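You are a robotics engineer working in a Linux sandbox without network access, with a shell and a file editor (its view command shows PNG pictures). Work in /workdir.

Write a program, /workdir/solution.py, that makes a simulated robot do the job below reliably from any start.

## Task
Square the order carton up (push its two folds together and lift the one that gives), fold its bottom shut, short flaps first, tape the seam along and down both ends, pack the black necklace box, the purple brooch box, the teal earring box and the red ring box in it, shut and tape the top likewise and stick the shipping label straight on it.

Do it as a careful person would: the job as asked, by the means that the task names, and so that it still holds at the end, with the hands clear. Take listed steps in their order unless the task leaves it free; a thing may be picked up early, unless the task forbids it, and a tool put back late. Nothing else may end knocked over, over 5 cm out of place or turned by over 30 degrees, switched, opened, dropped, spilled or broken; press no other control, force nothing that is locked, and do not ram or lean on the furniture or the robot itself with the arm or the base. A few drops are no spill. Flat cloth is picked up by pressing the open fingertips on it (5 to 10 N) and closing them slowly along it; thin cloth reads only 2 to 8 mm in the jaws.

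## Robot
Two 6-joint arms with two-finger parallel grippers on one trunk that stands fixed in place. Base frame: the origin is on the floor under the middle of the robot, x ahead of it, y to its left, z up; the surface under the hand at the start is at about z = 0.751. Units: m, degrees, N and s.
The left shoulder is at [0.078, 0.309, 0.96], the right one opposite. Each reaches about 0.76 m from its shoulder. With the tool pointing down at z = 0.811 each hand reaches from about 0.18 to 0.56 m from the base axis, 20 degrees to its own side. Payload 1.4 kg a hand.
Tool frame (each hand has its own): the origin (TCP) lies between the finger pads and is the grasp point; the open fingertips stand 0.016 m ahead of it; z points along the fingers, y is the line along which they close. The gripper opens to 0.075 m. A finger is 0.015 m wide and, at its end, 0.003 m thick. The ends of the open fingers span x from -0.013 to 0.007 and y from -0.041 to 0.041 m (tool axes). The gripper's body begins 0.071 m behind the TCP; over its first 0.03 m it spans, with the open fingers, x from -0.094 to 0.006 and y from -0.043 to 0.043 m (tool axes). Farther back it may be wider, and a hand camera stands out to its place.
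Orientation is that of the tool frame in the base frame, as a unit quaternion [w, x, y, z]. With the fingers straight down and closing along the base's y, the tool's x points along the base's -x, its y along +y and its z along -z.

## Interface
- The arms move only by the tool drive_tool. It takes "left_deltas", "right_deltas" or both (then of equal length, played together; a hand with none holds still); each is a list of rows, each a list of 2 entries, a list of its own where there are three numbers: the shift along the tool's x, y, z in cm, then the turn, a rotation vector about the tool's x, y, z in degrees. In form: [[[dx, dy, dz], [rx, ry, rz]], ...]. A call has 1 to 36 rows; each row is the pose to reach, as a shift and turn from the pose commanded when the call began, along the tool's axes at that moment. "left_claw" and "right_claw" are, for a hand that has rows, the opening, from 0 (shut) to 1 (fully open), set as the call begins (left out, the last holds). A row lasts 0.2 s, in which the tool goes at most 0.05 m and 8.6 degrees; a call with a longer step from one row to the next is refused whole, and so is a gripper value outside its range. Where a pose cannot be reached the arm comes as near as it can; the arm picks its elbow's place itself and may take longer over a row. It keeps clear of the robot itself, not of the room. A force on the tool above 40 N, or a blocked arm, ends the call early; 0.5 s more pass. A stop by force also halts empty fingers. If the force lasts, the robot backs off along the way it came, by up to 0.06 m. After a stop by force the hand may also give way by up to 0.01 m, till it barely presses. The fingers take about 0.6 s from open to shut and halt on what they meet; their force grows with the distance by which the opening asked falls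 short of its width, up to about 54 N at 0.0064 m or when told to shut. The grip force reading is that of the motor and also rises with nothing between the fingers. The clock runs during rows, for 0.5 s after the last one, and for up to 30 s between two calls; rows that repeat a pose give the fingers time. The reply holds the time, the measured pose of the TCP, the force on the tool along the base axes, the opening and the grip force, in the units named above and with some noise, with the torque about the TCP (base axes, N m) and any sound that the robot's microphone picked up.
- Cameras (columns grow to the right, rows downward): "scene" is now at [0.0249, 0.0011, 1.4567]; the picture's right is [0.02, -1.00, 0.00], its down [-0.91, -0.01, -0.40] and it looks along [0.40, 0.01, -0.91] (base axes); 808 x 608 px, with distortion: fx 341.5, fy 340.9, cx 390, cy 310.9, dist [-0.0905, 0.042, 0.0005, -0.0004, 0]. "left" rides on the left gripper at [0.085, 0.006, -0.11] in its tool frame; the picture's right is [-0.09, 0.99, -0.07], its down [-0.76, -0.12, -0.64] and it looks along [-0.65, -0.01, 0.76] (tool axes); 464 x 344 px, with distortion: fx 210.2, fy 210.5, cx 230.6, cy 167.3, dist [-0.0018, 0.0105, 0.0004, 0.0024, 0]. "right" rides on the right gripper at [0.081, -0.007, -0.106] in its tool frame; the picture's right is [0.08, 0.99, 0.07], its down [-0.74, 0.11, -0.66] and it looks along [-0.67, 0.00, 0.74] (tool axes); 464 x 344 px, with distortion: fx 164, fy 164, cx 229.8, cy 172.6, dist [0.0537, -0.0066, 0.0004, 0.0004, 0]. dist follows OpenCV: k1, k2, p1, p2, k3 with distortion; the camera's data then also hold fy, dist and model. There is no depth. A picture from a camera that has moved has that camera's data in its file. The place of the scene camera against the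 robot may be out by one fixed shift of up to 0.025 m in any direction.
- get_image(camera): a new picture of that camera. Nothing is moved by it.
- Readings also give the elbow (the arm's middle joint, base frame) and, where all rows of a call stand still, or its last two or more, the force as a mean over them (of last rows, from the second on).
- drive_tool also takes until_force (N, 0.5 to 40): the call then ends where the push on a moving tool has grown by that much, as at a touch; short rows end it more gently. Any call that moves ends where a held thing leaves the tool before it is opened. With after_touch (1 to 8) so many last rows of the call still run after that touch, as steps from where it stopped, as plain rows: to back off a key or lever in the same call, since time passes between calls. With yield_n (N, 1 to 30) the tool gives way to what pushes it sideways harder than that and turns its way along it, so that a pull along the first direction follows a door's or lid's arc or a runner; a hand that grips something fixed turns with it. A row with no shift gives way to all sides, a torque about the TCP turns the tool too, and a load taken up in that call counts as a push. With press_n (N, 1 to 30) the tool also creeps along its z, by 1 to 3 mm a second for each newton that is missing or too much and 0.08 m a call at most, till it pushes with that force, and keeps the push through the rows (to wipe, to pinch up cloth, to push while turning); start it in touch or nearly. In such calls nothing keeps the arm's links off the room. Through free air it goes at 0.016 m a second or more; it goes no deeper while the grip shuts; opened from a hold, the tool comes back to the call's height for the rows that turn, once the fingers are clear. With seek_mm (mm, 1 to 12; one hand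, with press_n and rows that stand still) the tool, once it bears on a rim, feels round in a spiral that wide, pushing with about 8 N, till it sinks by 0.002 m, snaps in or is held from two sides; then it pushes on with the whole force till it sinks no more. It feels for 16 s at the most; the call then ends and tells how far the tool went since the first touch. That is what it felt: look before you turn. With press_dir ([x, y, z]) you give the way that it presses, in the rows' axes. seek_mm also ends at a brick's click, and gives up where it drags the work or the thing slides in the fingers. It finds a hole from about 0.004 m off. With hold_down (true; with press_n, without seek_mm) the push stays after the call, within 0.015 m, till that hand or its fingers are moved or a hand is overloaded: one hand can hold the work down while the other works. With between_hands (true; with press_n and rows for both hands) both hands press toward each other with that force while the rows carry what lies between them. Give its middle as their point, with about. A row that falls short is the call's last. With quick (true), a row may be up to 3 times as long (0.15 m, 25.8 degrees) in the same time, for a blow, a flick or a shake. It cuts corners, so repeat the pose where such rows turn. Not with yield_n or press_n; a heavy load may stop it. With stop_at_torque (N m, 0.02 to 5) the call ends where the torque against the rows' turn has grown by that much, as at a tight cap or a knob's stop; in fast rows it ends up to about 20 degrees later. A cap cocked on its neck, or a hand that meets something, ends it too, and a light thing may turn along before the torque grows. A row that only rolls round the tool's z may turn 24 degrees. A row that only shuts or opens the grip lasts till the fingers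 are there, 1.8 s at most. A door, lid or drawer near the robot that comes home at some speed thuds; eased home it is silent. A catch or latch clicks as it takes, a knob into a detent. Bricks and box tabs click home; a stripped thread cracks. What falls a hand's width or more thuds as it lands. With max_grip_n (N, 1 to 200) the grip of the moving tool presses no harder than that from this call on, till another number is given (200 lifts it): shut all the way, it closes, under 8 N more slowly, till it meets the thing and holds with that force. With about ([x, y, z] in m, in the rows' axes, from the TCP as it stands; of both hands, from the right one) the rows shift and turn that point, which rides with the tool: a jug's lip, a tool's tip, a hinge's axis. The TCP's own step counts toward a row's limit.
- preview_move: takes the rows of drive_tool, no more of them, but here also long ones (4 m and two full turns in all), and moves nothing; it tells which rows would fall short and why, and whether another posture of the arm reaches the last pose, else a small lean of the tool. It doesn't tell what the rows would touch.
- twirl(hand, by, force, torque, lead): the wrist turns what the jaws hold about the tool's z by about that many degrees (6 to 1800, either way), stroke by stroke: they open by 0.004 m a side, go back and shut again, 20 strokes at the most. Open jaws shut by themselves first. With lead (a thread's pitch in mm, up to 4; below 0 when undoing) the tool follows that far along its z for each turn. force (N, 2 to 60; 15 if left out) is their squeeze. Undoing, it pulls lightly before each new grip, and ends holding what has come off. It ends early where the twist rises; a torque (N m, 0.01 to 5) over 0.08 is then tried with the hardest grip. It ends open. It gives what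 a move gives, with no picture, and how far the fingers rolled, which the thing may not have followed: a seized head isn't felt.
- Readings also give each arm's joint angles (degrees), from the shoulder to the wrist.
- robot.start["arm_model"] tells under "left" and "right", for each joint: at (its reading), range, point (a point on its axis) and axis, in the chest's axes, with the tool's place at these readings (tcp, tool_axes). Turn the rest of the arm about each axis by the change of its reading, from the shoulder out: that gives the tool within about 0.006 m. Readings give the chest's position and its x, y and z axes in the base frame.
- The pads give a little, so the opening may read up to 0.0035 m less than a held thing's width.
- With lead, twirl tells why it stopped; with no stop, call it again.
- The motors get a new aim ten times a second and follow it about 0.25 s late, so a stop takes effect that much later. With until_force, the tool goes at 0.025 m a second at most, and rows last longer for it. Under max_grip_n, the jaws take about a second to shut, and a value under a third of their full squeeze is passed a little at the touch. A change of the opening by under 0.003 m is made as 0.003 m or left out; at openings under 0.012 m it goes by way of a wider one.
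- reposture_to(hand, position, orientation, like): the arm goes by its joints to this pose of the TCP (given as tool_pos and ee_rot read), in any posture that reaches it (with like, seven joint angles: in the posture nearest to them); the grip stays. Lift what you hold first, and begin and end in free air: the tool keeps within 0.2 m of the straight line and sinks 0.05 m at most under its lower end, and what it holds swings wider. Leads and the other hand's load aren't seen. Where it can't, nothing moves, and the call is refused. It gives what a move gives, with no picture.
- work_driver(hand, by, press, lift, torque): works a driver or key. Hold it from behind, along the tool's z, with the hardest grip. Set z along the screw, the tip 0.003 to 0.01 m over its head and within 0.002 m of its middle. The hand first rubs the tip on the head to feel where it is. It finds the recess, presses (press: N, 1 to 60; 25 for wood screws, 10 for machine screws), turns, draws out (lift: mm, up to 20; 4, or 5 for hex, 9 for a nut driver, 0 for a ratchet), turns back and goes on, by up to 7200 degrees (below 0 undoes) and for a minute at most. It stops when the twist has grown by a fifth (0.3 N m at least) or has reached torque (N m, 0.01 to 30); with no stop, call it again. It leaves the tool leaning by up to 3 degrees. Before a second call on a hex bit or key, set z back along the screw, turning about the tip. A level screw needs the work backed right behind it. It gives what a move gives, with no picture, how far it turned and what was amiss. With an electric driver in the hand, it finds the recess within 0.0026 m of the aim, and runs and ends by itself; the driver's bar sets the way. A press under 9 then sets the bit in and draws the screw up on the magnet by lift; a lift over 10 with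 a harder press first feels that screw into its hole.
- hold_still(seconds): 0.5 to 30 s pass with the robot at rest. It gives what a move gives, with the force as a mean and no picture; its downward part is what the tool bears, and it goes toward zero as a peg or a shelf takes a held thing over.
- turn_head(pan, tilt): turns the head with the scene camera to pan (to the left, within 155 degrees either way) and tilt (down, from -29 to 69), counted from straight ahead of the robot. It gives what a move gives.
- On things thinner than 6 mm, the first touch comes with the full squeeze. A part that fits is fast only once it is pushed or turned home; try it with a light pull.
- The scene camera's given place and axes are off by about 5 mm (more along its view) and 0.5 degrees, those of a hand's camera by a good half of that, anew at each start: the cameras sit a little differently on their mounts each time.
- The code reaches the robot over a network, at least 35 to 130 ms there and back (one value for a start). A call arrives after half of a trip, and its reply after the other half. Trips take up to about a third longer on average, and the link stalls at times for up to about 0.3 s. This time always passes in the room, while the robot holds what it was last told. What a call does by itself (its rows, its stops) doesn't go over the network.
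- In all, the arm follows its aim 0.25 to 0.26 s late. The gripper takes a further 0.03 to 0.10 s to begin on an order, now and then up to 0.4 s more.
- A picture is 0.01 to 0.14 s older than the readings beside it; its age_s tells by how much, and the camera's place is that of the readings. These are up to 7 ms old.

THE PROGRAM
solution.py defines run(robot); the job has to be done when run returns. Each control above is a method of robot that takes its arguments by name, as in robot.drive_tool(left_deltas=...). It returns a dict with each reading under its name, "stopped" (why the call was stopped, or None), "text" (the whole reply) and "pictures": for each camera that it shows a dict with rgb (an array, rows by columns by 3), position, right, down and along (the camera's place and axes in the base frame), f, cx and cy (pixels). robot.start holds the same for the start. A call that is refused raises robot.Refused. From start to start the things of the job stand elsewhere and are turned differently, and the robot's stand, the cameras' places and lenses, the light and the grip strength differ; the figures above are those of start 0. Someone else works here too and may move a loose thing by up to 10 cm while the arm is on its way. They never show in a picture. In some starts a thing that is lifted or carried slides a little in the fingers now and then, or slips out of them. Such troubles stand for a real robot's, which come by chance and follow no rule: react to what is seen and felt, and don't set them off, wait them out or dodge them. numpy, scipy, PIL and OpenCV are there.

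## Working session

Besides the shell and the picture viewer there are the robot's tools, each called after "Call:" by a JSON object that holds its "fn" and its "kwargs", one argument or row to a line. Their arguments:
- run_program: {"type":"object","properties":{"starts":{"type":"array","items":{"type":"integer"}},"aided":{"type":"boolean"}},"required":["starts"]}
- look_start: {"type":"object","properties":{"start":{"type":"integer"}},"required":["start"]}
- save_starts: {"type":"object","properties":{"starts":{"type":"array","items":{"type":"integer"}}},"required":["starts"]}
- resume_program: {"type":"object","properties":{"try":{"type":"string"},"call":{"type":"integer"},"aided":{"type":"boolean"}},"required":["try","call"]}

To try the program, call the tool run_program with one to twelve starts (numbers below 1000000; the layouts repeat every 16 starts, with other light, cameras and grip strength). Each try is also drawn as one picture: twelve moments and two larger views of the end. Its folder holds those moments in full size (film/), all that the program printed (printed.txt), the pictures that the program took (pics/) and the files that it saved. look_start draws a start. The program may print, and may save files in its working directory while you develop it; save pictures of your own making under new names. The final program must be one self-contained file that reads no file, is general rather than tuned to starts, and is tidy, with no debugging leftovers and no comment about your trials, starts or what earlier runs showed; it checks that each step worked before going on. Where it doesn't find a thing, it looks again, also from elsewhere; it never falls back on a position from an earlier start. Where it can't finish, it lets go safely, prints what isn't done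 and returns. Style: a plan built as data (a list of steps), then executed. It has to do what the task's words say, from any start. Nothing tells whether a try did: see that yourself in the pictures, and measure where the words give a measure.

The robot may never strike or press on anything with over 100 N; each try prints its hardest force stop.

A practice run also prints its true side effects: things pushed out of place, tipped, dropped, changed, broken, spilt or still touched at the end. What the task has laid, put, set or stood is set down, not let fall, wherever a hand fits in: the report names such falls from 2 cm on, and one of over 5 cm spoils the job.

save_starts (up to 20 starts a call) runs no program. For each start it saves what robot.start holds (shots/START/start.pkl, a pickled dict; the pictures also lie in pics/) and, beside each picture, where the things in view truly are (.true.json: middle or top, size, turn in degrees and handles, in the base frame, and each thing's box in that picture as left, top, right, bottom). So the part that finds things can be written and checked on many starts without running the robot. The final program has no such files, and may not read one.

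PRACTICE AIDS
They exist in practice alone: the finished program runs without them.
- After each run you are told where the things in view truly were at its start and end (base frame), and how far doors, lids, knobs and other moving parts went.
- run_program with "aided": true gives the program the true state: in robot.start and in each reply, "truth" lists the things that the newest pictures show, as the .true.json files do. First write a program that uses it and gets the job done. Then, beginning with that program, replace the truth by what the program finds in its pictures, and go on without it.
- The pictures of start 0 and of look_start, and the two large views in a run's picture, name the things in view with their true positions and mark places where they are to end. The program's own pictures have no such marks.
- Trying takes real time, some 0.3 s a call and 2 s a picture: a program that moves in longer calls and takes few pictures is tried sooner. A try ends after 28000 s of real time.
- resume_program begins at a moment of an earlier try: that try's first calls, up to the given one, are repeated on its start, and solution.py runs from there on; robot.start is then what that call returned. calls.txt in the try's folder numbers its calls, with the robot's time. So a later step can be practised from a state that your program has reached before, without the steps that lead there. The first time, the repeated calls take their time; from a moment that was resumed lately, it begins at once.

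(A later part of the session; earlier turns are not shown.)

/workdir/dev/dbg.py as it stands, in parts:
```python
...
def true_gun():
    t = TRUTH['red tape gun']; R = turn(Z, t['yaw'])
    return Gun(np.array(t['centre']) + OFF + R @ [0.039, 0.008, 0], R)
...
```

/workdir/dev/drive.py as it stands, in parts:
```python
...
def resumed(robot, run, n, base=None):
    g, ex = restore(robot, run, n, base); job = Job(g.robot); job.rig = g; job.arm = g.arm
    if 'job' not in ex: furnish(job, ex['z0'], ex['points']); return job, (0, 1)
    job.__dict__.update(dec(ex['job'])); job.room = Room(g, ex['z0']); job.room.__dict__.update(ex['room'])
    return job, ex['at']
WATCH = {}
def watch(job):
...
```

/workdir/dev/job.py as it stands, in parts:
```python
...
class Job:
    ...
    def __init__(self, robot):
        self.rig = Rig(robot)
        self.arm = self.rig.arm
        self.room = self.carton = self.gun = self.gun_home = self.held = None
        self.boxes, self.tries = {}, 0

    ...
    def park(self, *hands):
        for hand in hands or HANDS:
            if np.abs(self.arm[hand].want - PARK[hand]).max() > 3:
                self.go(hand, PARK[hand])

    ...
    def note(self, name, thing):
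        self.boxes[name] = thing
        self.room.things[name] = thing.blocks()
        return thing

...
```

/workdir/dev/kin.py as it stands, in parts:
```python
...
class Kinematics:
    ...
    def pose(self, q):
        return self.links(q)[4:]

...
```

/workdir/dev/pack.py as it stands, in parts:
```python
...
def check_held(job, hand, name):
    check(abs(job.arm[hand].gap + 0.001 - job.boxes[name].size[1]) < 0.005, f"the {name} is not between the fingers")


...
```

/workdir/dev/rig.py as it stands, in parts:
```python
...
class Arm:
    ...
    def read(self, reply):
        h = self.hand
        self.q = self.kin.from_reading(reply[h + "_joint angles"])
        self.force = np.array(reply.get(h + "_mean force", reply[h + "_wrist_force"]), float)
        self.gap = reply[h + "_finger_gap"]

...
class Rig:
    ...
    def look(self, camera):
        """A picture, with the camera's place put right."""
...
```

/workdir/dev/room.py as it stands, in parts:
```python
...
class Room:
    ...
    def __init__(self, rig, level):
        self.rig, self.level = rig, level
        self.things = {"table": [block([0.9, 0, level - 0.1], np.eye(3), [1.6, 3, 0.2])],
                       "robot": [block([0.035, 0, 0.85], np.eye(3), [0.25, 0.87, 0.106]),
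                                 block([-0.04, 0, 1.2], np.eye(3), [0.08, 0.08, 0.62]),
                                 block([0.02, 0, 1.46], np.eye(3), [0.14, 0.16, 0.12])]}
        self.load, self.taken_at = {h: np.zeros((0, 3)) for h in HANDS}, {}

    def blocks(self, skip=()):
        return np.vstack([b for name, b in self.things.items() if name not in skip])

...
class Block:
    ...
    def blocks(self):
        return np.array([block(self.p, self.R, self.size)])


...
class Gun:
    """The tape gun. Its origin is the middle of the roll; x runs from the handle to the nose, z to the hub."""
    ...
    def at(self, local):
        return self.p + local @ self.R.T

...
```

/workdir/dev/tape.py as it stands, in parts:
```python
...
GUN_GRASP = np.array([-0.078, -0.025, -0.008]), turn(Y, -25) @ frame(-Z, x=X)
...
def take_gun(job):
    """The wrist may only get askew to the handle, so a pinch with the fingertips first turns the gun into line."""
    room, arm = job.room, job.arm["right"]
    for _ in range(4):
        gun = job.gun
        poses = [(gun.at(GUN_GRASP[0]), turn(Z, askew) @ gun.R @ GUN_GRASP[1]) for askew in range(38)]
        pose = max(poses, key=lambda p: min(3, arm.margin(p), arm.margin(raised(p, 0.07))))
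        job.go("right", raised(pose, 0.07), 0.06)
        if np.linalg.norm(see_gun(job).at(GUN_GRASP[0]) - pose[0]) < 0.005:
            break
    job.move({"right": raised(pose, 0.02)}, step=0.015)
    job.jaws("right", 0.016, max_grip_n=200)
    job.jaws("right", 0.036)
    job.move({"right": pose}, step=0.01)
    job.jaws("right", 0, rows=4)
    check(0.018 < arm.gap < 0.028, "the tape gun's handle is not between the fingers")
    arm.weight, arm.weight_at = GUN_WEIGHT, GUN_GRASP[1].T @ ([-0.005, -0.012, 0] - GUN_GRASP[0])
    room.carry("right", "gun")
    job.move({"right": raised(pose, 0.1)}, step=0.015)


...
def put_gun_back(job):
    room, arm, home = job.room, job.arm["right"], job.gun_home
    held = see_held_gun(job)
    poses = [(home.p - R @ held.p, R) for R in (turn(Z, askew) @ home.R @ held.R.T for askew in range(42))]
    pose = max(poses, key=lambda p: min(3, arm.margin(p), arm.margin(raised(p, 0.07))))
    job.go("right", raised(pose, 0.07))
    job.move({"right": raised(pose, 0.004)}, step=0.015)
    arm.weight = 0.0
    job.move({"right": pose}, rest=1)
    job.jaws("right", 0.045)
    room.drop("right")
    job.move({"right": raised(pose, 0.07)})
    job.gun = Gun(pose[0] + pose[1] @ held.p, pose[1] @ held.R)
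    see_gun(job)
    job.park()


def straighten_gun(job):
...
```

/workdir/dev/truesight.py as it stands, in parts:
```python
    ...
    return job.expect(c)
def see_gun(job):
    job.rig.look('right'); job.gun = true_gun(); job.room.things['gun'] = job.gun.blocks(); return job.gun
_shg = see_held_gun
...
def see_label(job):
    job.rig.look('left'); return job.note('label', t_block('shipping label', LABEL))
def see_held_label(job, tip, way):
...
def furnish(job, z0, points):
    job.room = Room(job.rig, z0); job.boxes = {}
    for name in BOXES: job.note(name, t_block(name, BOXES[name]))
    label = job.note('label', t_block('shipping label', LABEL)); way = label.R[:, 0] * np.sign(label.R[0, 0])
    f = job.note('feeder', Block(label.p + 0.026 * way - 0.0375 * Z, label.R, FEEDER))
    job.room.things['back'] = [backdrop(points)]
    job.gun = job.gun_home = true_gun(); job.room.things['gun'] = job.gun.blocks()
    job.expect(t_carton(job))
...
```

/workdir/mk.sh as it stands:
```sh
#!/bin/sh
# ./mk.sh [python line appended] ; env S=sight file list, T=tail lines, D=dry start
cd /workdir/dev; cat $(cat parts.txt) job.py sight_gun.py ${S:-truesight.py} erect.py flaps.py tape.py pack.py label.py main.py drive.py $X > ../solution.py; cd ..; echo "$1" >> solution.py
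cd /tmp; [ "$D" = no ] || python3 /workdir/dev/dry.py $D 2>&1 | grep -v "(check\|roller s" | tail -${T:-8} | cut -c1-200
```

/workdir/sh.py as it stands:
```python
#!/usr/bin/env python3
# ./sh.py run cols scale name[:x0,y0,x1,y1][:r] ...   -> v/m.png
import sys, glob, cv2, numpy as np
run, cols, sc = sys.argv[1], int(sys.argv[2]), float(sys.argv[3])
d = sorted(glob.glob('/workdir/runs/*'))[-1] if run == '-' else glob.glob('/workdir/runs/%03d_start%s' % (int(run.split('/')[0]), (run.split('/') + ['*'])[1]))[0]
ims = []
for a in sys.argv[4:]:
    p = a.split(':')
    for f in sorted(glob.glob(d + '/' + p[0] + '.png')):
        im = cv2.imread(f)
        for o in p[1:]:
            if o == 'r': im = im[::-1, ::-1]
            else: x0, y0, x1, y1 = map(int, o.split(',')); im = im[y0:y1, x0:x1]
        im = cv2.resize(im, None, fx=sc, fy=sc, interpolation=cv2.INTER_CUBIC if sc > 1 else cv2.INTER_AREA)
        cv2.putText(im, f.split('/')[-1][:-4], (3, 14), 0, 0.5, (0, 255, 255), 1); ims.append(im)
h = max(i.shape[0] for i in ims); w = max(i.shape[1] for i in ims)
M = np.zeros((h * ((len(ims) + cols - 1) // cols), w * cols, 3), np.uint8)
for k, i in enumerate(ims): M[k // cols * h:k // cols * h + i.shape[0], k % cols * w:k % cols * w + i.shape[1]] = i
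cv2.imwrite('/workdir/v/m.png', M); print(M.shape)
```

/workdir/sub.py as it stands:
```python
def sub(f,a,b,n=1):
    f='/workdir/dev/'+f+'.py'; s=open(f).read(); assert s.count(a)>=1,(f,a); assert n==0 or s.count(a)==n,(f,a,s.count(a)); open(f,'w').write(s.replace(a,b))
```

Call:
{"fn": "resume_program", "kwargs": {
  "try": "064_start0",
  "call": 142,
  "aided": true
}}

```text
start 0: the program ran to its end; ended at 826 s after 343 calls; force stops 0; side effects: none; picture: runs/065_start0/film.png
truly, at the start (base frame, m): black necklace box middle [0.35, 0.165, 0.765], turned 89.0 degrees; order carton inside top [0.371, -0.175, 0.827], turned -122.0 degrees; purple brooch box middle [0.334, 0.034, 0.767], turned 172.0 degrees; teal earring box middle [0.469, 0.064, 0.766], turned -102.0 degrees; red ring box middle [0.47, 0.169, 0.771], turned -96.0 degrees; shipping label middle [0.589, 0.061, 0.826], turned -97.0 degrees; order carton front bottom flap middle [0.335, -0.153, 0.753], turned to 0.0 degrees (shut 90.0, open 0.0); order carton back bottom flap middle [0.259, -0.276, 0.761], turned to 0.0 degrees (shut 90.0, open 0.0); order carton left bottom flap middle [0.355, -0.127, 0.759], turned to 0.0 degrees (shut 90.0, open 0.0); order carton back wall middle [0.331, -0.321, 0.761], turned to 178.0 degrees (shut 90.0, open 0.0); order carton left wall middle [0.424, -0.169, 0.759], turned to 2.0 degrees (shut 90.0, open 0.0); order carton front top flap middle [0.479, -0.241, 0.753], turned to 0.0 degrees (shut 90.0, open 0.0); order carton left top flap middle [0.493, -0.212, 0.759], turned to 0.0 degrees (shut 90.0, open 0.0); order carton back top flap middle [0.403, -0.365, 0.761], turned to 0.0 degrees (shut 90.0, open 0.0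); red tape gun middle [0.433, -0.507, 0.78], turned 7.0 degrees; order slip middle [0.59, 0.346, 0.752], turned -51.0 degrees
truly, at the end (base frame, m): shipping label middle [0.434, -0.237, 0.849], turned -138.0 degrees
truly, parts that move: order carton front bottom flap turns from 90 (shut) to 0 (open) degrees: 0 at the start, -1.5 to 90.4 on the way, 90.1 at the end; order carton back bottom flap turns from 90 (shut) to 0 (open) degrees: 0 at the start, -8.2 to 90.3 on the way, 90.1 at the end; order carton left bottom flap turns from 90 (shut) to 0 (open) degrees: 0 at the start, -0.3 to 162.6 on the way, 89.9 at the end; order carton back wall turns from 90 (shut) to 0 (open) degrees: 178 at the start, 45 to 178 on the way, 92.7 at the end; order carton left wall turns from 90 (shut) to 0 (open) degrees: 2 at the start, 2 to 135 on the way, 87.3 at the end; order carton front top flap turns from 90 (shut) to 0 (open) degrees: 0 at the start, -1.3 to 90.3 on the way, 90.3 at the end; order carton left top flap turns from 90 (shut) to 0 (open) degrees: 0 at the start, -0.1 to 128.5 on the way, 90 at the end; order carton back top flap turns from 90 (shut) to 0 (open) degrees: 0 at the start, -2.4 to 90.3 on the way, 90.3 at the end
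ALL DONE
```

```bash
cd /workdir && ./lg 65/0 "3 4" 400 150 | grep -v "^#.*f\[[-01 ]*\] g[0-9.]*$\|^PIC [0-9a-z]*$" | cut -c1-150 | head -190
```

```text
>> 3 4 take_gun
#143 t=247 r[393 -528 839] e[0 0 0] f[0 0 1] g59.8 C[0.355,-0.244,0.872] y-50 t90 fbf=90 gun[0.433,-0.507,0.78] y7 t0 kbf=90 label[0.589,0.061,0.826] 
PIC 144r ftf=1.9 rtf=1.3
#146 t=250 r[394 -529 790] e[1 -1 0] f[-1 0 1] g21.9 gun[0.429,-0.501,0.78] y18 t0
#148 t=252 r[392 -529 773] e[-1 -1 3] f[1 0 0] g35.8 gun[0.429,-0.5,0.782] y19 t2
#149 t=253 r[392 -529 773] e[-1 -1 3] f[1 0 0] g21.9 gun[0.43,-0.501,0.782] y17 t2
#150 t=255 r[394 -531 869] e[1 -2 0] f[-1 0 1] g21.9 gun[0.431,-0.501,0.878] y18 t2
>> 3 5 tape_seam
 held [-1.7 -0.7 2. ] [ 0. -1.279 -0. ] 0.030 mm 0.85
#152 t=260 r[525 -319 1055] e[-1 2 -3] f[0 0 1] g21.8 gun[0.536,-0.338,1.019] y-48 t90
#153 t=262 l[374 -149 932] e[-2 -2 -1] f[0 1 -20] g40.1
 held [-1.8 -0.5 2. ] [-0. -1.267 0. ] 0.027 mm 0.94
#155 t=262 r[519 -312 1051] e[0 0 -7] f[0 0 1] g21.8 gun[0.53,-0.332,1.016] y-52 t90
 roller s -136 c -2 z -48 tilt 86 F [-0.1 -0.3 0.8]
#156 t=263 r[507 -299 1055] e[0 0 -3] f[0 0 1] g21.8 gun[0.519,-0.318,1.02] y-49 t90
 roller s -120 c -1 z -45 tilt 86 F [-0. 0. 0.5]
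#157 t=264 r[507 -298 1056] e[0 1 -2] f[-2 2 0] g21.9 gun[0.518,-0.318,1.02] y-49 t90
 roller s -119 c -0 z -44 tilt 86 F [ 2.4 -0.1 0.3]
#158 t=265 r[507 -298 1055] e[0 1 -1] f[-3 4 0] g21.9 heard: rip gun[0.518,-0.318,1.019] y-49 t90
 roller s -118 c 0 z -45 tilt 86 F [ 4.8 0.1 -0.3]
#159 t=267 r[507 -298 1063] e[0 0 -3] f[-4 3 1] g21.9 heard: rip gun[0.517,-0.318,1.027] y-52 t90
 roller s -118 c -1 z -37 tilt 86 F [ 5. -0.5 1.3]
#160 t=269 r[506 -298 1092] e[-1 0 0] f[-3 4 0] g21.9 heard: rip gun[0.516,-0.319,1.056] y-53 t90
 roller s -118 c -2 z -8 tilt 86 F [4.5 0.4 0.3]
 held [-1.9 0.1 2. ] [-0. -1.272 0. ] 0.029 mm 0.94
#162 t=270 r[505 -299 1093] e[-2 -1 -2] f[0 1 1] g21.9 gun[0.516,-0.319,1.058] y-52 t90
 roller s -118 c -3 z -6 tilt 86 F [0.4 0.5 0.5]
#163 t=271 r[508 -298 1114] e[1 1 0] f[0 0 1] g21.9 gun[0.52,-0.318,1.08] y-42 t91
 roller s -122 c 2 z 14 tilt 85 F [ 0. -0.3 0.9]
#164 t=273 r[492 -280 1113] e[-2 3 -1] f[0 0 0] g21.9 gun[0.503,-0.3,1.077] y-44 t90
 roller s -94 c 0 z 14 tilt 86 F [-0.1 0.1 -0.4]
#165 t=274 r[492 -279 1114] e[-1 2 3] f[0 0 -6] g21.9 heard: rip C[0.356,-0.244,0.872] y-50 t90 ftf=1.7 gun[0.502,-0.299,1.078] y-42 t91
 roller s -95 c 2 z 14 tilt 86 F [ 0. 0.3 -5.6]
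#166 t=278 r[426 -200 1116] e[3 -1 4] f[-1 0 -5] g21.9 heard: rip, rip gun[0.44,-0.223,1.081] y-44 t91
 roller s -13 c 4 z 15 tilt 79 F [ 0.7 -0.4 -5. ]
#167 t=279 l[376 -150 935] e[0 -3 2] f[0 1 0] g40.1 r[426 -201 1116] e[3 -1 5] f[0 0 -6] g21.9 C[0.356,-0.243,0.872] y-50 t90 ftf=1.5
#169 t=282 l[435 -126 932] e[0 1 1] f[0 0 -7] g0.0
 held [-1.8 0. 2.1] [ 0. -1.349 0. ] 0.025 mm 0.91
#171 t=288 r[281 -35 1074] e[1 -3 0] f[-1 1 -5] g21.9 heard: rip, rip, rip, rip gun[0.307,-0.071,1.062] y-50 t90
 roller s 94 c -2 z 13 tilt 41 F [ 1.2 -0.6 -4.6]
#172 t=289 l[428 -127 932] e[-6 0 1] f[-1 2 -21] g0.0
 held [-1.8 0. 2. ] [ 0. -1.39 0. ] 0.027 mm 0.73
#174 t=290 r[277 -29 1072] e[0 0 0] f[-1 0 -1] g21.9 gun[0.303,-0.064,1.061] y-49 t90
 roller s 100 c -0 z 13 tilt 40 F [ 0.6 -0.3 -0.8]
#175 t=292 r[252 2 1064] e[-1 3 -1] f[-1 0 0] g21.9 gun[0.279,-0.033,1.055] y-48 t91
 roller s 131 c 3 z 12 tilt 37 F [ 0.4 -0.5 0.5]
#176 t=294 r[248 5 1033] e[-1 1 -3] f[0 0 0] g21.9 gun[0.275,-0.032,1.026] y-49 t90
 roller s 128 c -0 z -12 tilt 33 F [-0.2 0.2 0.2]
#177 t=295 r[252 1 1036] e[-1 1 2] f[4 -4 -1] g21.9 heard: rip gun[0.277,-0.036,1.027] y-49 t91
 roller s 122 c 1 z -8 tilt 33 F [-5.9 0.8 -1.1]
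#178 t=298 r[252 0 1000] e[0 0 0] f[2 -4 0] g21.8 heard: rip, rip gun[0.277,-0.036,0.992] y-49 t90
 roller s 121 c 0 z -44 tilt 33 F [-4.6 -0.7 -0.4]
#179 t=300 r[270 -20 1023] e[1 0 0] f[2 -4 0] g21.8 gun[0.294,-0.055,1.006] y-50 t91
 roller s 122 c 1 z -45 tilt 44 F [-4.8 -0.8 -0.4]
#180 t=301 r[279 -30 1032] e[1 -1 0] f[2 -4 0] g21.9 heard: snap ftf=1.4 gun[0.301,-0.064,1.013] y-50 t91
 roller s 121 c 1 z -44 tilt 49 F [-4.5 -0.8 -0.2]
#181 t=302 r[258 -7 1033] e[-1 1 -3] f[-1 0 2] g21.8 C[0.356,-0.244,0.872] y-50 t90 ftf=1.5 gun[0.283,-0.041,1.013] y-49 t90
 roller s 153 c -1 z -44 tilt 49 F [ 0.5 -1.1 1.5]
#182 t=304 l[431 -126 931] e[-4 1 0] f[1 -1 -2] g0.0
#184 t=306 r[253 2 1126] e[0 3 0] f[-1 0 1] g21.8 gun[0.276,-0.031,1.107] y-49 t91
 roller s 163 c 2 z 50 tilt 50 F [ 0.5 -1. 1.1]
>> 3 6 put_gun_back
 held [-1.6 -0.6 2.3] [-0. -1.606 -0. ] 0.028 mm 0.82
#186 t=316 r[488 -337 1073] e[86 205 233] f[-2 0 1] g21.8 gun[0.487,-0.3,1.054] y74 t55
#187 t=318 r[402 -542 840] e[-1 0 1] f[0 0 1] g21.8 gun[0.439,-0.513,0.848] y19 t1
#188 t=320 r[401 -542 773] e[-2 -1 -1] f[0 0 0] g21.8 gun[0.44,-0.513,0.781] y18 t1
#190 t=322 r[401 -543 773] e[-1 -1 3] f[1 0 -1] g44.8 gun[0.44,-0.512,0.781] y22 t0
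#191 t=323 r[402 -542 839] e[-1 0 0] f[0 0 1] g44.8 gun[0.44,-0.512,0.78] y22 t0
#194 t=329 r[261 -511 1018] e[1 0 -1] f[0 0 2] g44.8
>> 3 7 check_shut
 carton [ 0.411 -0.198 0.869] -49.5 up 1.00 87.3 [90.3 90. 90.3 90. ] [ 1.5 1.3 0.3 -0.1]
>> 4 0 turn_carton_over
#198 t=339 l[432 -86 844] e[-2 1 -4] f[0 0 0] g0.0 r[302 -209 846] e[-2 0 -1] f[1 1 -1] g0.0 C[0.356,-0.244,0.872] y-49 t90
#199 t=341 l[432 -88 849] e[-2 -1 1] f[-4 -3 0] g0.0 r[303 -208 847] e[-1 1 -1] f[5 4 0] g0.0 C[0.356,-0.245,0.872] y-49 t89 ftf=1
#200 t=343 l[435 -89 898] e[1 -1 0] f[-4 -4 0] g0.0 r[304 -208 897] e[0 1 0] f[3 2 2] g0.0 C[0.361,-0.251,0.899] y-50 t89
#201 t=345 l[423 -80 951] e[-1 -2 4] f[-4 -4 0] g0.0 r[313 -217 945] e[0 1 -1] f[3 3 2] g0.0 C[0.373,-0.249,0.907] y-39 t88 rtf=1.4
#202 t=346 l[413 -73 969] e[-3 -1 -2] f[-3 -4 0] g0.0 r[322 -223 972] e[2 0 1] f[2 4 1] g0.0 C[0.369,-0.239,0.907] y-42 t92 rtf=1.3
#203 t=351 l[312 -96 966] e[-2 -1 0] f[0 -5 1] g0.0 r[303 -271 965] e[-1 1 0] f[0 4 1] g0.0 C[0.316,-0.26,0.882] y177 t91
#204 t=352 l[345 -100 954] e[3 -3 10] f[0 -7 -1] g0.0 r[332 -275 944] e[1 0 2] f[0 6 0] g0.0 C[0.339,-0.258,0.867] y169 t88
#205 t=353 l[398 -103 948] e[0 -1 2] f[-1 -5 0] g0.0 r[385 -277 945] e[-2 3 1] f[0 5 1] g0.0 C[0.378,-0.262,0.869] y174 t91
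#206 t=355 l[452 -108 932] e[0 -2 1] f[-2 -4 1] g0.0 r[439 -281 931] e[-1 3 1] f[0 5 0] g0.0 C[0.418,-0.265,0.859] y174 t91
#207 t=356 l[509 -114 895] e[-1 -2 2] f[0 -5 0] g0.0 r[497 -285 891] e[-2 4 0] f[0 5 0] g0.0 C[0.456,-0.267,0.831] y174 t90
#208 t=358 l[552 -118 843] e[2 -3 9] f[0 -5 0] g0.0 r[538 -288 836] e[-1 4 3] f[1 5 0] g0.0 C[0.481,-0.267,0.8] y172 t90
PIC 213s rw=87
 carton [ 0.484 -0.193 0.797] -7.6 up 1.00 92.7 [ 0.8 -0.1 0.3 1.3] [90.3 90. 90.3 90. ]
>> 5 0 place_carton
 by right 0 1 [25. 0. 1.1] 0.0
#214 t=370 r[478 -264 950] e[0 2 2] f[0 0 -1] g40.0 ktf=1
#216 t=372 r[477 -264 906] e[-1 2 0] f[0 0 -1] g2.1 C[0.481,-0.264,0.8] y172 t90 ftf=0 rtf=1.2
#217 t=376 r[349 -313 908] e[5 -1 2] f[0 0 -2] g2.1 C[0.353,-0.315,0.8] y101 t90 ftf=-1.3
#218 t=377 r[346 -314 905] e[2 -2 -1] f[0 0 0] g25.1 ftf=-1.2
#220 t=379 r[259 -510 1018] e[-1 1 -2] f[0 1 2] g25.1
 carton [ 0.422 -0.297 0.797] -79.2 up 1.00 92.7 [-1.2 -0.1 0.6 1.2] [90.3 90. 90.3 90. ]
>> 5 1 pack_box
#226 t=385 l[344 166 774] e[-3 1 -3] f[0 0 2] g41.1
#227 t=387 l[345 166 825] e[-2 0 -2] f[0 0 2] g41.1
#228 t=391 l[440 -22 823] e[-3 1 -4] f[0 0 1] g41.1 kw=93
 carton [ 0.422 -0.297 0.797] -79.2 up 1.00 92.7 [-1.2 -0.1 0.6 1.2] [90.3 90. 90.3 90. ]
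#235 t=403 r[435 -16 839] e[-3 3 1] f[1 0 -2] g64.1
#237 t=404 r[434 -17 778] e[-3 3 0] f[1 0 -2] g64.1
#246 t=423 r[458 -267 790] e[4 0 4] f[0 0 0] g0.0 ktf=0
#247 t=424 r[454 -268 792] e[8 0 5] f[-1 0 -1] g25.0 C[0.353,-0.316,0.8] y101 t90 ktf=-1.5
#248 t=425 r[447 -269 791] e[9 1 5] f[-1 -1 1] g49.9 C[0.357,-0.32,0.8] y103 t90 ktf=0
#249 t=426 r[442 -270 791] e[11 1 5] f[-1 -1 0] g70.8 C[0.36,-0.321,0.8] y104 t90 ktf=1.5
#250 t=427 r[441 -271 791] e[10 0 5] f[-1 -1 0] g30.2 ktf=1.6
#251 t=430 r[415 -277 967] e[-1 1 0] f[0 -1 1] g30.2 ktf=1.5
 packed black necklace box [-32 -35 -28] yaw -6 0
>> 6 0 place_carton
>> 6 1 pack_box
#259 t=440 l[329 35 829] e[-2 1 -2] f[0 0 2] g52.8
#263 t=445 l[384 -10 830] e[-1 2 -1] f[0 0 3] g71.8
 carton [ 0.427 -0.299 0.797] -75.7 up 1.00 92.7 [-1.2 -0.1 1.5 1.2] [90.2 89.9 90.3 89.9]
#272 t=463 r[419 -276 970] e[0 1 -2] f[0 -1 2] g52.8
#274 t=468 r[435 -269 801] e[0 0 -1] f[0 0 1] g64.8 C[0.359,-0.321,0.8] y104 t90 ktf=1.4
#275 t=469 r[435 -269 827] e[0 0 0] f[0 0 2] g64.8
 packed purple brooch box [-51 22 -26] yaw -3 0
>> 7 0 place_carton
 by right 0 1 [25. 0. 1.1] 0.0
#280 t=477 r[355 -320 907] e[0 1 1] f[1 -1 -2] g39.8
#281 t=478 r[355 -320 904] e[0 1 -2] f[0 0 0] g2.1 C[0.358,-0.321,0.8] y104 t90 ftf=-1
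#282 t=480 r[341 -313 904] e[-2 0 -2] f[0 0 0] g2.1 C[0.343,-0.314,0.8] y101 t90 ftf=0
 carton [ 0.412 -0.297 0.797] -79.2 up 1.00 92.7 [ 0. -0.1 1.4 1.2] [90.2 89.9 90.2 89.9]
>> 7 1 pack_box
#292 t=492 l[463 63 827] e[-1 -2 -2] f[0 0 2] g48.8
 carton [ 0.412 -0.297 0.797] -79.2 up 1.00 92.7 [ 0. -0.1 1.4 1.2] [90.2 89.9 90.2 89.9]
#311 t=527 r[411 -344 798] e[11 1 9] f[-1 -1 -2] g0.0 the right forearm leant on something, up to 4 N ktf=-2.4
#312 t=529 r[428 -341 814] e[0 -1 1] f[0 0 0] g0.0 the right forearm leant on something, up to 4 N ktf=-1.4
 packed teal earring box [53 41 -27] yaw -4 0
>> 8 0 place_carton
>> 8 1 pack_box
 carton [ 0.412 -0.297 0.797] -79.3 up 1.00 92.7 [ 0. -0.1 -1.4 1.2] [90.2 89.9 90.2 89.9]
 packed red ring box [64 -16 -22] yaw -90 0
>> 9 0 place_carton
 by right 0 1 [25. 0. 1.1] 0.0
#342 t=580 r[340 -312 907] e[0 2 1] f[1 -1 -2] g40.0
#343 t=581 r[340 -312 905] e[0 2 -1] f[0 0 0] g2.1 ftf=-1
#344 t=583 r[400 -265 904] e[-5 -3 -2] f[1 0 0] g2.1 C[0.404,-0.268,0.8] y131 t90 ftf=1
 carton [ 0.454 -0.216 0.797] -48.6 up 1.00 92.7 [ 0.7 -0.1 -1.4 1.2] [90.2 89.9 90.2 89.9]
>> 9 1 fold_short_flaps
 tune fold_short_flaps [43 -1 -12 -4 -3 2 -0.003] 37.6 0:rm-17 1:rm5 3:rsnug-1@137
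 tune fold_short_flaps [12 30 -74 -7 -11 -9 -0.008] 2.3 3:rsnug3@137
#352 t=601 l[408 -158 825] e[0 -2 3] f[-2 2 -3] g0.0 r[488 -278 829] e[-2 -8 2] f[2 -1 -4] g0.0 ftf=0 ltf=128 rtf=137
#353 t=602 l[417 -167 839] e[3 -5 5] f[0 0 -2] g0.0 r[484 -269 836] e[-2 -1 2] f[1 0 -1] g0.0 ltf=117 rtf=113
#354 t=604 l[362 -111 937] e[0 0 0] f[-1 1 1] g0.0 r[524 -327 939] e[-1 0 -1] f[0 0 2] g0.0 ltf=68 rtf=72
 carton [ 0.454 -0.216 0.797] -48.6 up 1.00 92.7 [ 0.4 67.5 -1.4 72.3] [90.2 89.9 90.2 89.9]
>> 9 2 trap_short_flaps
#360 t=616 l[452 -107 904] e[-3 -2 0] f[0 1 0] g2.1 C[0.4,-0.271,0.8] y132 t90 ktf=1
#362 t=621 r[419 -176 873] e[-2 0 20] f[1 2 -7] g0.0 ltf=76 rtf=75
#363 t=622 r[419 -178 845] e[-2 -2 -9] f[0 0 -5] g0.0 ltf=105 rtf=106
#364 t=624 l[428 -129 895] e[-2 -2 2] f[1 0 -4] g2.1 C[0.4,-0.271,0.8] y131 t90 ktf=34 ltf=106 rtf=108
#365 t=626 r[414 -171 941] e[1 1 0] f[0 0 0] g0.0 C[0.405,-0.269,0.8] y133 t90 ltf=81 rtf=88
#367 t=631 l[411 -143 866] e[-2 -1 1] f[1 0 -4] g2.0 C[0.403,-0.269,0.8] y132 t90 ktf=71 ltf=88 rtf=89
#368 t=633 l[428 -130 893] e[-1 -2 1] f[1 -1 -1] g2.1 C[0.402,-0.27,0.8] y131 t90 ktf=37 ltf=82
#369 t=635 l[427 -130 892] e[-2 -2 0] f[2 -1 -1] g25.1 ktf=33 ltf=81 rtf=88
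 carton [ 0.452 -0.218 0.797] -48.7 up 1.00 92.7 [ 0.4 81.1 33.1 88.5] [90.1 89.9 90.1 89.8]
>> 9 3 fold_long_flaps
#376 t=648 l[504 -155 883] e[9 3 8] f[0 -4 -5] g54.9 r[381 -270 866] e[-1 2 -1] f[1 0 0] g0.0 ktf=34
#377 t=650 l[507 -158 867] e[16 4 6] f[-2 -4 -8] g54.9 r[381 -270 865] e[-1 1 -1] f[2 1 0] g0.0 ktf=50 ltf=85 rtf=89
#378 t=651 l[505 -161 857] e[15 1 11] f[-2 -3 -8] g55.1 r[382 -270 866] e[-1 1 -1] f[2 1 0] g0.0 ktf=68 ltf=87
#379 t=652 l[490 -167 848] e[6 1 2] f[-1 1 -7] g55.3 r[379 -273 913] e[0 1 -1] f[0 -1 1] g0.0 ktf=90 ltf=90 rtf=90
#380 t=654 l[483 -171 849] e[-1 -4 3] f[-3 -1 -7] g55.5 r[393 -262 912] e[0 0 1] f[3 3 -2] g0.0 ftf=14
#381 t=655 l[483 -171 848] e[-1 -4 2] f[-3 -1 -6] g55.5 r[398 -257 900] e[-4 -2 -4] f[5 4 -3] g0.0 ftf=24
#382 t=656 l[484 -171 850] e[-1 -4 4] f[-4 -1 -7] g55.5 r[408 -247 890] e[-3 1 -5] f[4 3 -2] g0.0 ftf=46
#383 t=657 l[483 -171 849] e[-1 -4 3] f[-3 0 -6] g55.5 r[414 -242 882] e[-5 -1 -4] f[4 3 -3] g0.0 ftf=59
#384 t=658 l[483 -171 849] e[-1 -4 3] f[-3 0 -6] g55.5 r[422 -238 871] e[-1 1 -1] f[4 2 -4] g0.0 ftf=76
#385 t=659 l[484 -170 848] e[0 -3 2] f[-2 0 -6] g55.6 r[424 -237 861] e[0 3 2] f[2 0 -3] g0.0 ftf=87
#386 t=661 l[493 -160 908] e[0 0 -1] f[0 0 0] g55.1 r[425 -238 859] e[1 2 -1] f[-1 -1 -7] g0.0 ftf=90 ktf=52
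#388 t=666 l[411 -171 864] e[-1 -1 2] f[1 -1 -6] g40.1 ktf=89
#389 t=667 l[411 -173 866] e[-1 -3 5] f[1 -1 -16] g40.0 r[425 -238 859] e[0 2 -1] f[-1 -1 1] g0.0 ktf=90
#391 t=670 r[260 -509 1018] e[0 1 -2] f[-1 0 2] g0.0
 carton [ 0.452 -0.218 0.797] -48.8 up 1.00 92.7 [90.3 90. 90.2 90. ] [90.1 89.9 90.1 89.8]
>> 9 4 take_gun
#396 t=675 r[406 -542 789] e[-1 0 -1] f[0 0 0] g21.8 gun[0.44,-0.511,0.78] y21 t0
#398 t=677 r[407 -544 774] e[0 -2 5] f[1 0 -1] g35.8 gun[0.439,-0.511,0.781] y22 t2
#399 t=679 r[407 -543 774] e[0 -1 5] f[1 0 -1] g21.9 gun[0.44,-0.513,0.782] y21 t2
#400 t=681 r[408 -543 870] e[1 -2 0] f[-1 0 1] g21.9 gun[0.441,-0.513,0.878] y21 t2
>> 9 5 tape_seam
 held [-4.5 -0.8 0.6] [ 0. -0.93 -0. ] 0.035 mm 0.85
#402 t=685 r[567 -340 981] e[-1 0 -3] f[1 0 1] g21.8 gun[0.58,-0.358,0.949] y-51 t90
#403 t=686 l[410 -173 864] e[-2 -3 3] f[0 0 -21] g40.0 gun[0.581,-0.358,0.95] y-49 t90
 held [-4.6 -0.7 0.6] [ 0. -0.991 0. ] 0.034 mm 0.94
#405 t=687 r[561 -332 980] e[-1 0 -3] f[0 0 1] g21.8 gun[0.574,-0.35,0.949] y-49 t90
 roller s -137 c -3 z -45 tilt 86 F [-0.2 0.2 0.5]
#406 t=688 r[549 -318 981] e[0 0 -2] f[0 0 0] g21.8 gun[0.563,-0.337,0.949] y-47 t90
 roller s -119 c -1 z -44 tilt 85 F [-0.1 0.1 0.4]
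#407 t=689 r[550 -318 984] e[1 1 0] f[-1 2 0] g21.8 gun[0.562,-0.336,0.951] y-46 t90
 roller s -120 c 0 z -42 tilt 85 F [ 2.3 0.2 -0.1]
#408 t=690 r[550 -317 982] e[1 2 1] f[-3 4 -1] g21.8 heard: rip gun[0.562,-0.336,0.949] y-46 t90
 roller s -118 c 2 z -43 tilt 86 F [ 4.7 0.1 -0.6]
#409 t=692 r[550 -317 989] e[1 2 -2] f[-4 3 1] g21.8 heard: rip gun[0.562,-0.336,0.957] y-47 t90
```

```bash
cd /workdir && ./lg 65/0 "9 6" 400 150 | grep -v "^#.*f\[[-01 ]*\] g[0-9.]*$" | cut -c1-150 | head -60; ls runs/065_start0/*.png | xargs -n1 basename | tr '\n' ' '
```

```text
>> 9 6 put_gun_back
PIC 434r
 held [-4.4 -0.6 0.8] [-0. -1.255 -0. ] 0.035 mm 0.75
#435 t=738 r[406 -543 840] e[-1 -1 0] f[0 0 1] g21.8 gun[0.442,-0.513,0.848] y20 t2
#436 t=739 r[405 -543 774] e[-2 -1 -1] f[0 0 1] g21.8 gun[0.442,-0.513,0.783] y19 t2
#437 t=740 r[405 -543 774] e[-1 -1 3] f[1 0 0] g21.8 gun[0.442,-0.512,0.782] y19 t2
#438 t=741 r[405 -543 774] e[-1 -1 3] f[1 0 0] g44.9 gun[0.442,-0.511,0.781] y23 t0
#439 t=742 r[406 -543 840] e[-1 0 -1] f[-1 0 1] g44.8 gun[0.442,-0.51,0.78] y23 t0
PIC 440r
>> 9 7 check_shut
PIC 443s
 carton [ 0.452 -0.218 0.797] -48.7 up 1.00 92.7 [90.3 90. 90.3 90. ] [90.1 89.9 90.1 89.8]
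>> 10 0 stick_label
PIC 444s
 carton [ 0.452 -0.218 0.797] -48.7 up 1.00 92.7 [90.3 90. 90.3 90. ] [90.1 89.9 90.1 89.8]
PIC 445l
#446 t=752 l[481 72 827] e[-2 -1 0] f[3 -1 -1] g30.0
PIC 447l
#448 t=753 l[527 67 828] e[-2 -1 0] f[3 -1 -1] g30.0
#449 t=754 l[529 67 826] e[0 -1 -1] f[2 -1 0] g30.0
#450 t=755 l[529 68 828] e[0 0 1] f[-2 1 1] g30.0
#451 t=756 l[529 68 832] e[1 0 5] f[-1 0 1] g0.2 label[0.59,0.061,0.831] y-97 t0
#452 t=759 l[529 68 877] e[0 0 0] f[0 0 0] g0.2 label[0.583,0.063,0.856] y-97 t29
#453 t=760 l[528 69 936] e[0 1 -1] f[1 0 0] g0.2 label[0.584,0.063,0.919] y-96 t25
#454 t=763 l[402 -200 917] e[0 0 0] f[1 -2 -1] g0.2 label[0.439,-0.24,0.894] y-138 t28
PIC 455s label[0.439,-0.241,0.893] y-138 t28
#456 t=766 l[395 -195 864] e[0 -2 4] f[0 0 -1] g0.2 C[0.402,-0.271,0.8] y131 t90 label[0.435,-0.239,0.856] y-138 t0
#459 t=771 r[452 -250 863] e[-1 2 1] f[0 0 -7] g0.0
#460 t=772 l[396 -196 865] e[-1 -1 1] f[0 0 0] g16.2 C[0.402,-0.27,0.8] y131 t90 label[0.434,-0.238,0.853] y-138 t0
#461 t=775 l[371 -166 866] e[0 -1 0] f[-1 2 1] g16.2 label[0.434,-0.237,0.849] y-138 t0
#465 t=782 r[449 -250 866] e[-4 2 -5] f[0 0 3] g0.0
#466 t=789 r[442 -239 872] e[23 -53 1] f[0 0 -3] g0.0
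#467 t=797 r[394 -210 871] e[-25 -24 0] f[0 0 -3] g0.0
>> 11 0 straighten_gun
PIC 471r
#473 t=809 r[301 -559 839] e[0 1 -1] f[0 0 1] g0.0 gun[0.438,-0.504,0.78] y10 t0
PIC 475r
ALL DONE
>> end
144r.png 151r.png 154r.png 161r.png 170r.png 173r.png 185r.png 192r.png 195s.png 213s.png 221s.png 222s.png 224l.png 233s.png 234s.png 236r.png 252r.png 254s.png 256l.png 265s.png 266s.png 268r.png 277r.png 286s.png 287s.png 289l.png 298s.png 299s.png 301r.png 314r.png 316s.png 318l.png 327s.png 328s.png 330r.png 339r.png 348s.png 357s.png 372s.png 392s.png 394r.png 401r.png 404r.png 411r.png 420r.png 423r.png 434r.png 440r.png 443s.png 444s.png 445l.png 447l.png 455s.png 471r.png 475r.png film.png 
```

```bash
cd /workdir && ./sh.py 65/0 3 2 '195s:290,170,600,420' '213s:290,170,600,420' '348s:290,170,600,420' '357s:290,170,600,420' '443s:290,170,600,420' '455s:290,170,600,420' '339r:80,0,390,250' '252r:80,0,390,250' '372s:290,170,600,420'; ls runs/065_start0/film
```

```text
(1500, 1860, 3)
00_0s.png
01_53s.png
02_111s.png
03_190s.png
04_289s.png
05_379s.png
06_448s.png
07_501s.png
08_551s.png
09_640s.png
10_748s.png
11_826s.png
```

View /workdir/v/m.png

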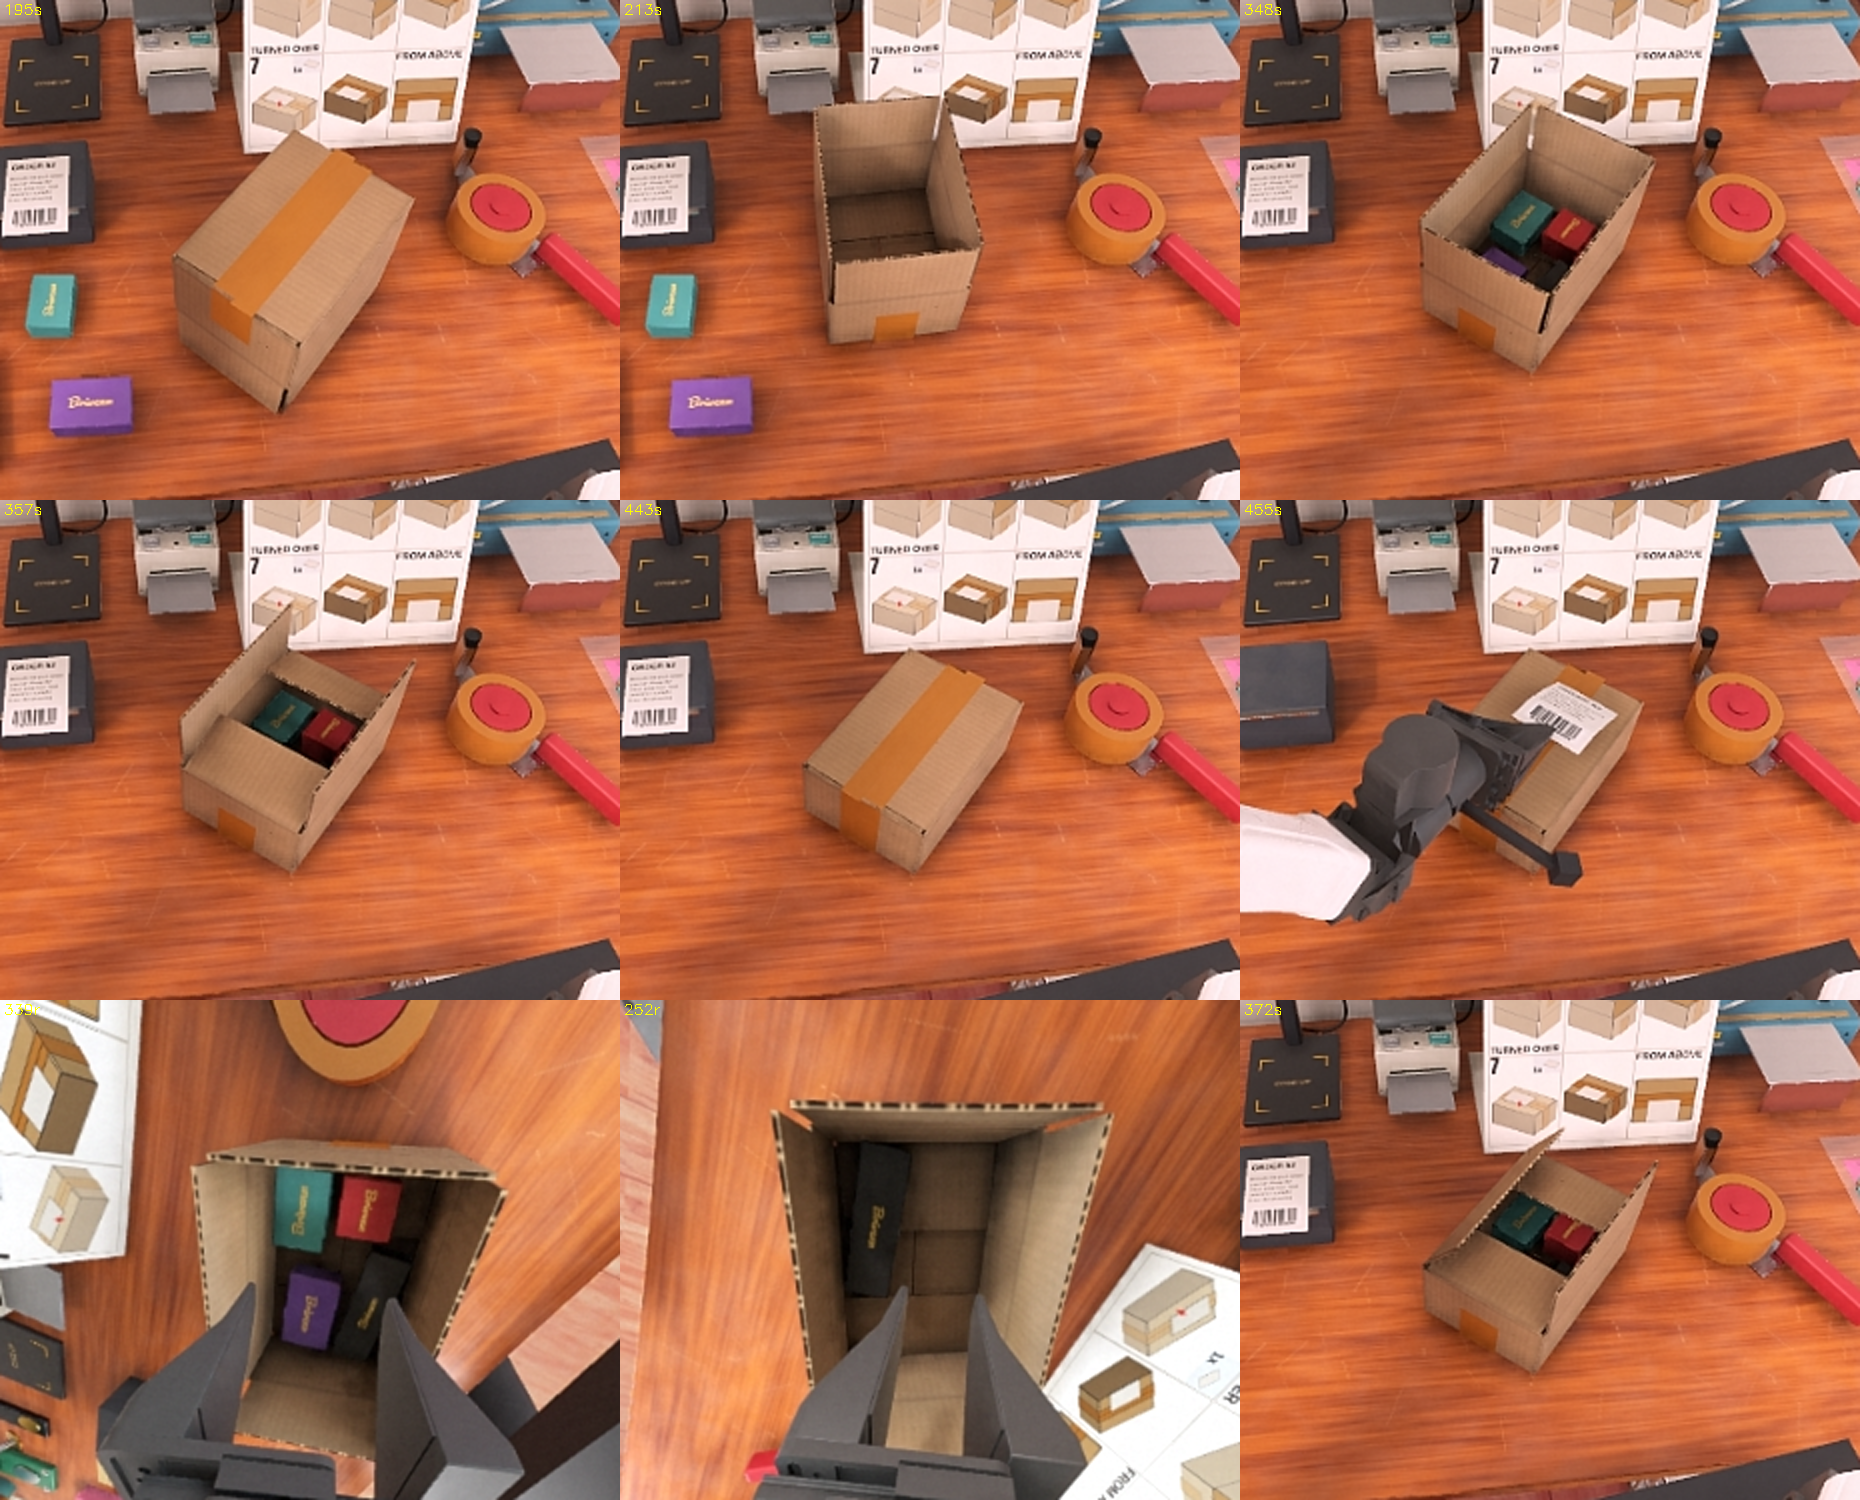

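```bash
cd /workdir && cat > /tmp/e.py <<'EOF'
from sub import sub
sub('tape', '''see_gun(job).at(GUN_GRASP[0]) - pose[0]''', '''see_gun(job, "right").at(GUN_GRASP[0]) - pose[0]''')
sub('tape', '''    job.gun = Gun(pose[0] + pose[1] @ held.p, pose[1] @ held.R)
    see_gun(job)
    job.park()
''', '''    job.note("gun", Gun(pose[0] + pose[1] @ held.p, pose[1] @ held.R))
    job.park()
    see_gun(job)
''')
sub('tape', '''        gun = job.gun
''', '''        gun = job.things["gun"]
''')
sub('truesight', '''def see_gun(job):
    job.rig.look('right'); job.gun = true_gun(); job.room.things['gun'] = job.gun.blocks(); return job.gun''', '''def see_gun(job, camera='scene'):
    job.rig.look(camera); return job.note('gun', true_gun())''')
sub('truesight', '''job.gun = job.gun_home = true_gun(); job.room.things['gun'] = job.gun.blocks()''', '''job.gun_home = job.note('gun', true_gun())''')
sub('truesight', "job.rig.look('left'); return job.note('label'", "job.rig.look('scene'); return job.note('label'")
sub('job', 'self.carton = self.gun = self.gun_home', 'self.carton = self.gun_home')
sub('label', '''0.05)})
    job.park()''', '''0.05)})
    job.park()
    see_label(job)''')
import re
for f in ('job','pack','truesight'):
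    s=open(f'dev/{f}.py').read(); open(f'dev/{f}.py','w').write(s.replace('job.boxes','job.things').replace('self.boxes','self.things'))
sub('drive', "job.room.__dict__.update(ex['room'])\n", "job.room.__dict__.update(ex['room'])\n    if 'boxes' in job.__dict__: job.things = dict(job.__dict__.pop('boxes'), gun=job.__dict__.pop('gun'))\n")
EOF
PYTHONPATH=. python3 /tmp/e.py; D=1 T=3 ./mk.sh
```

```text
>> 11 0 straighten_gun
ALL DONE
dry ok: 380 calls, 604 s
```

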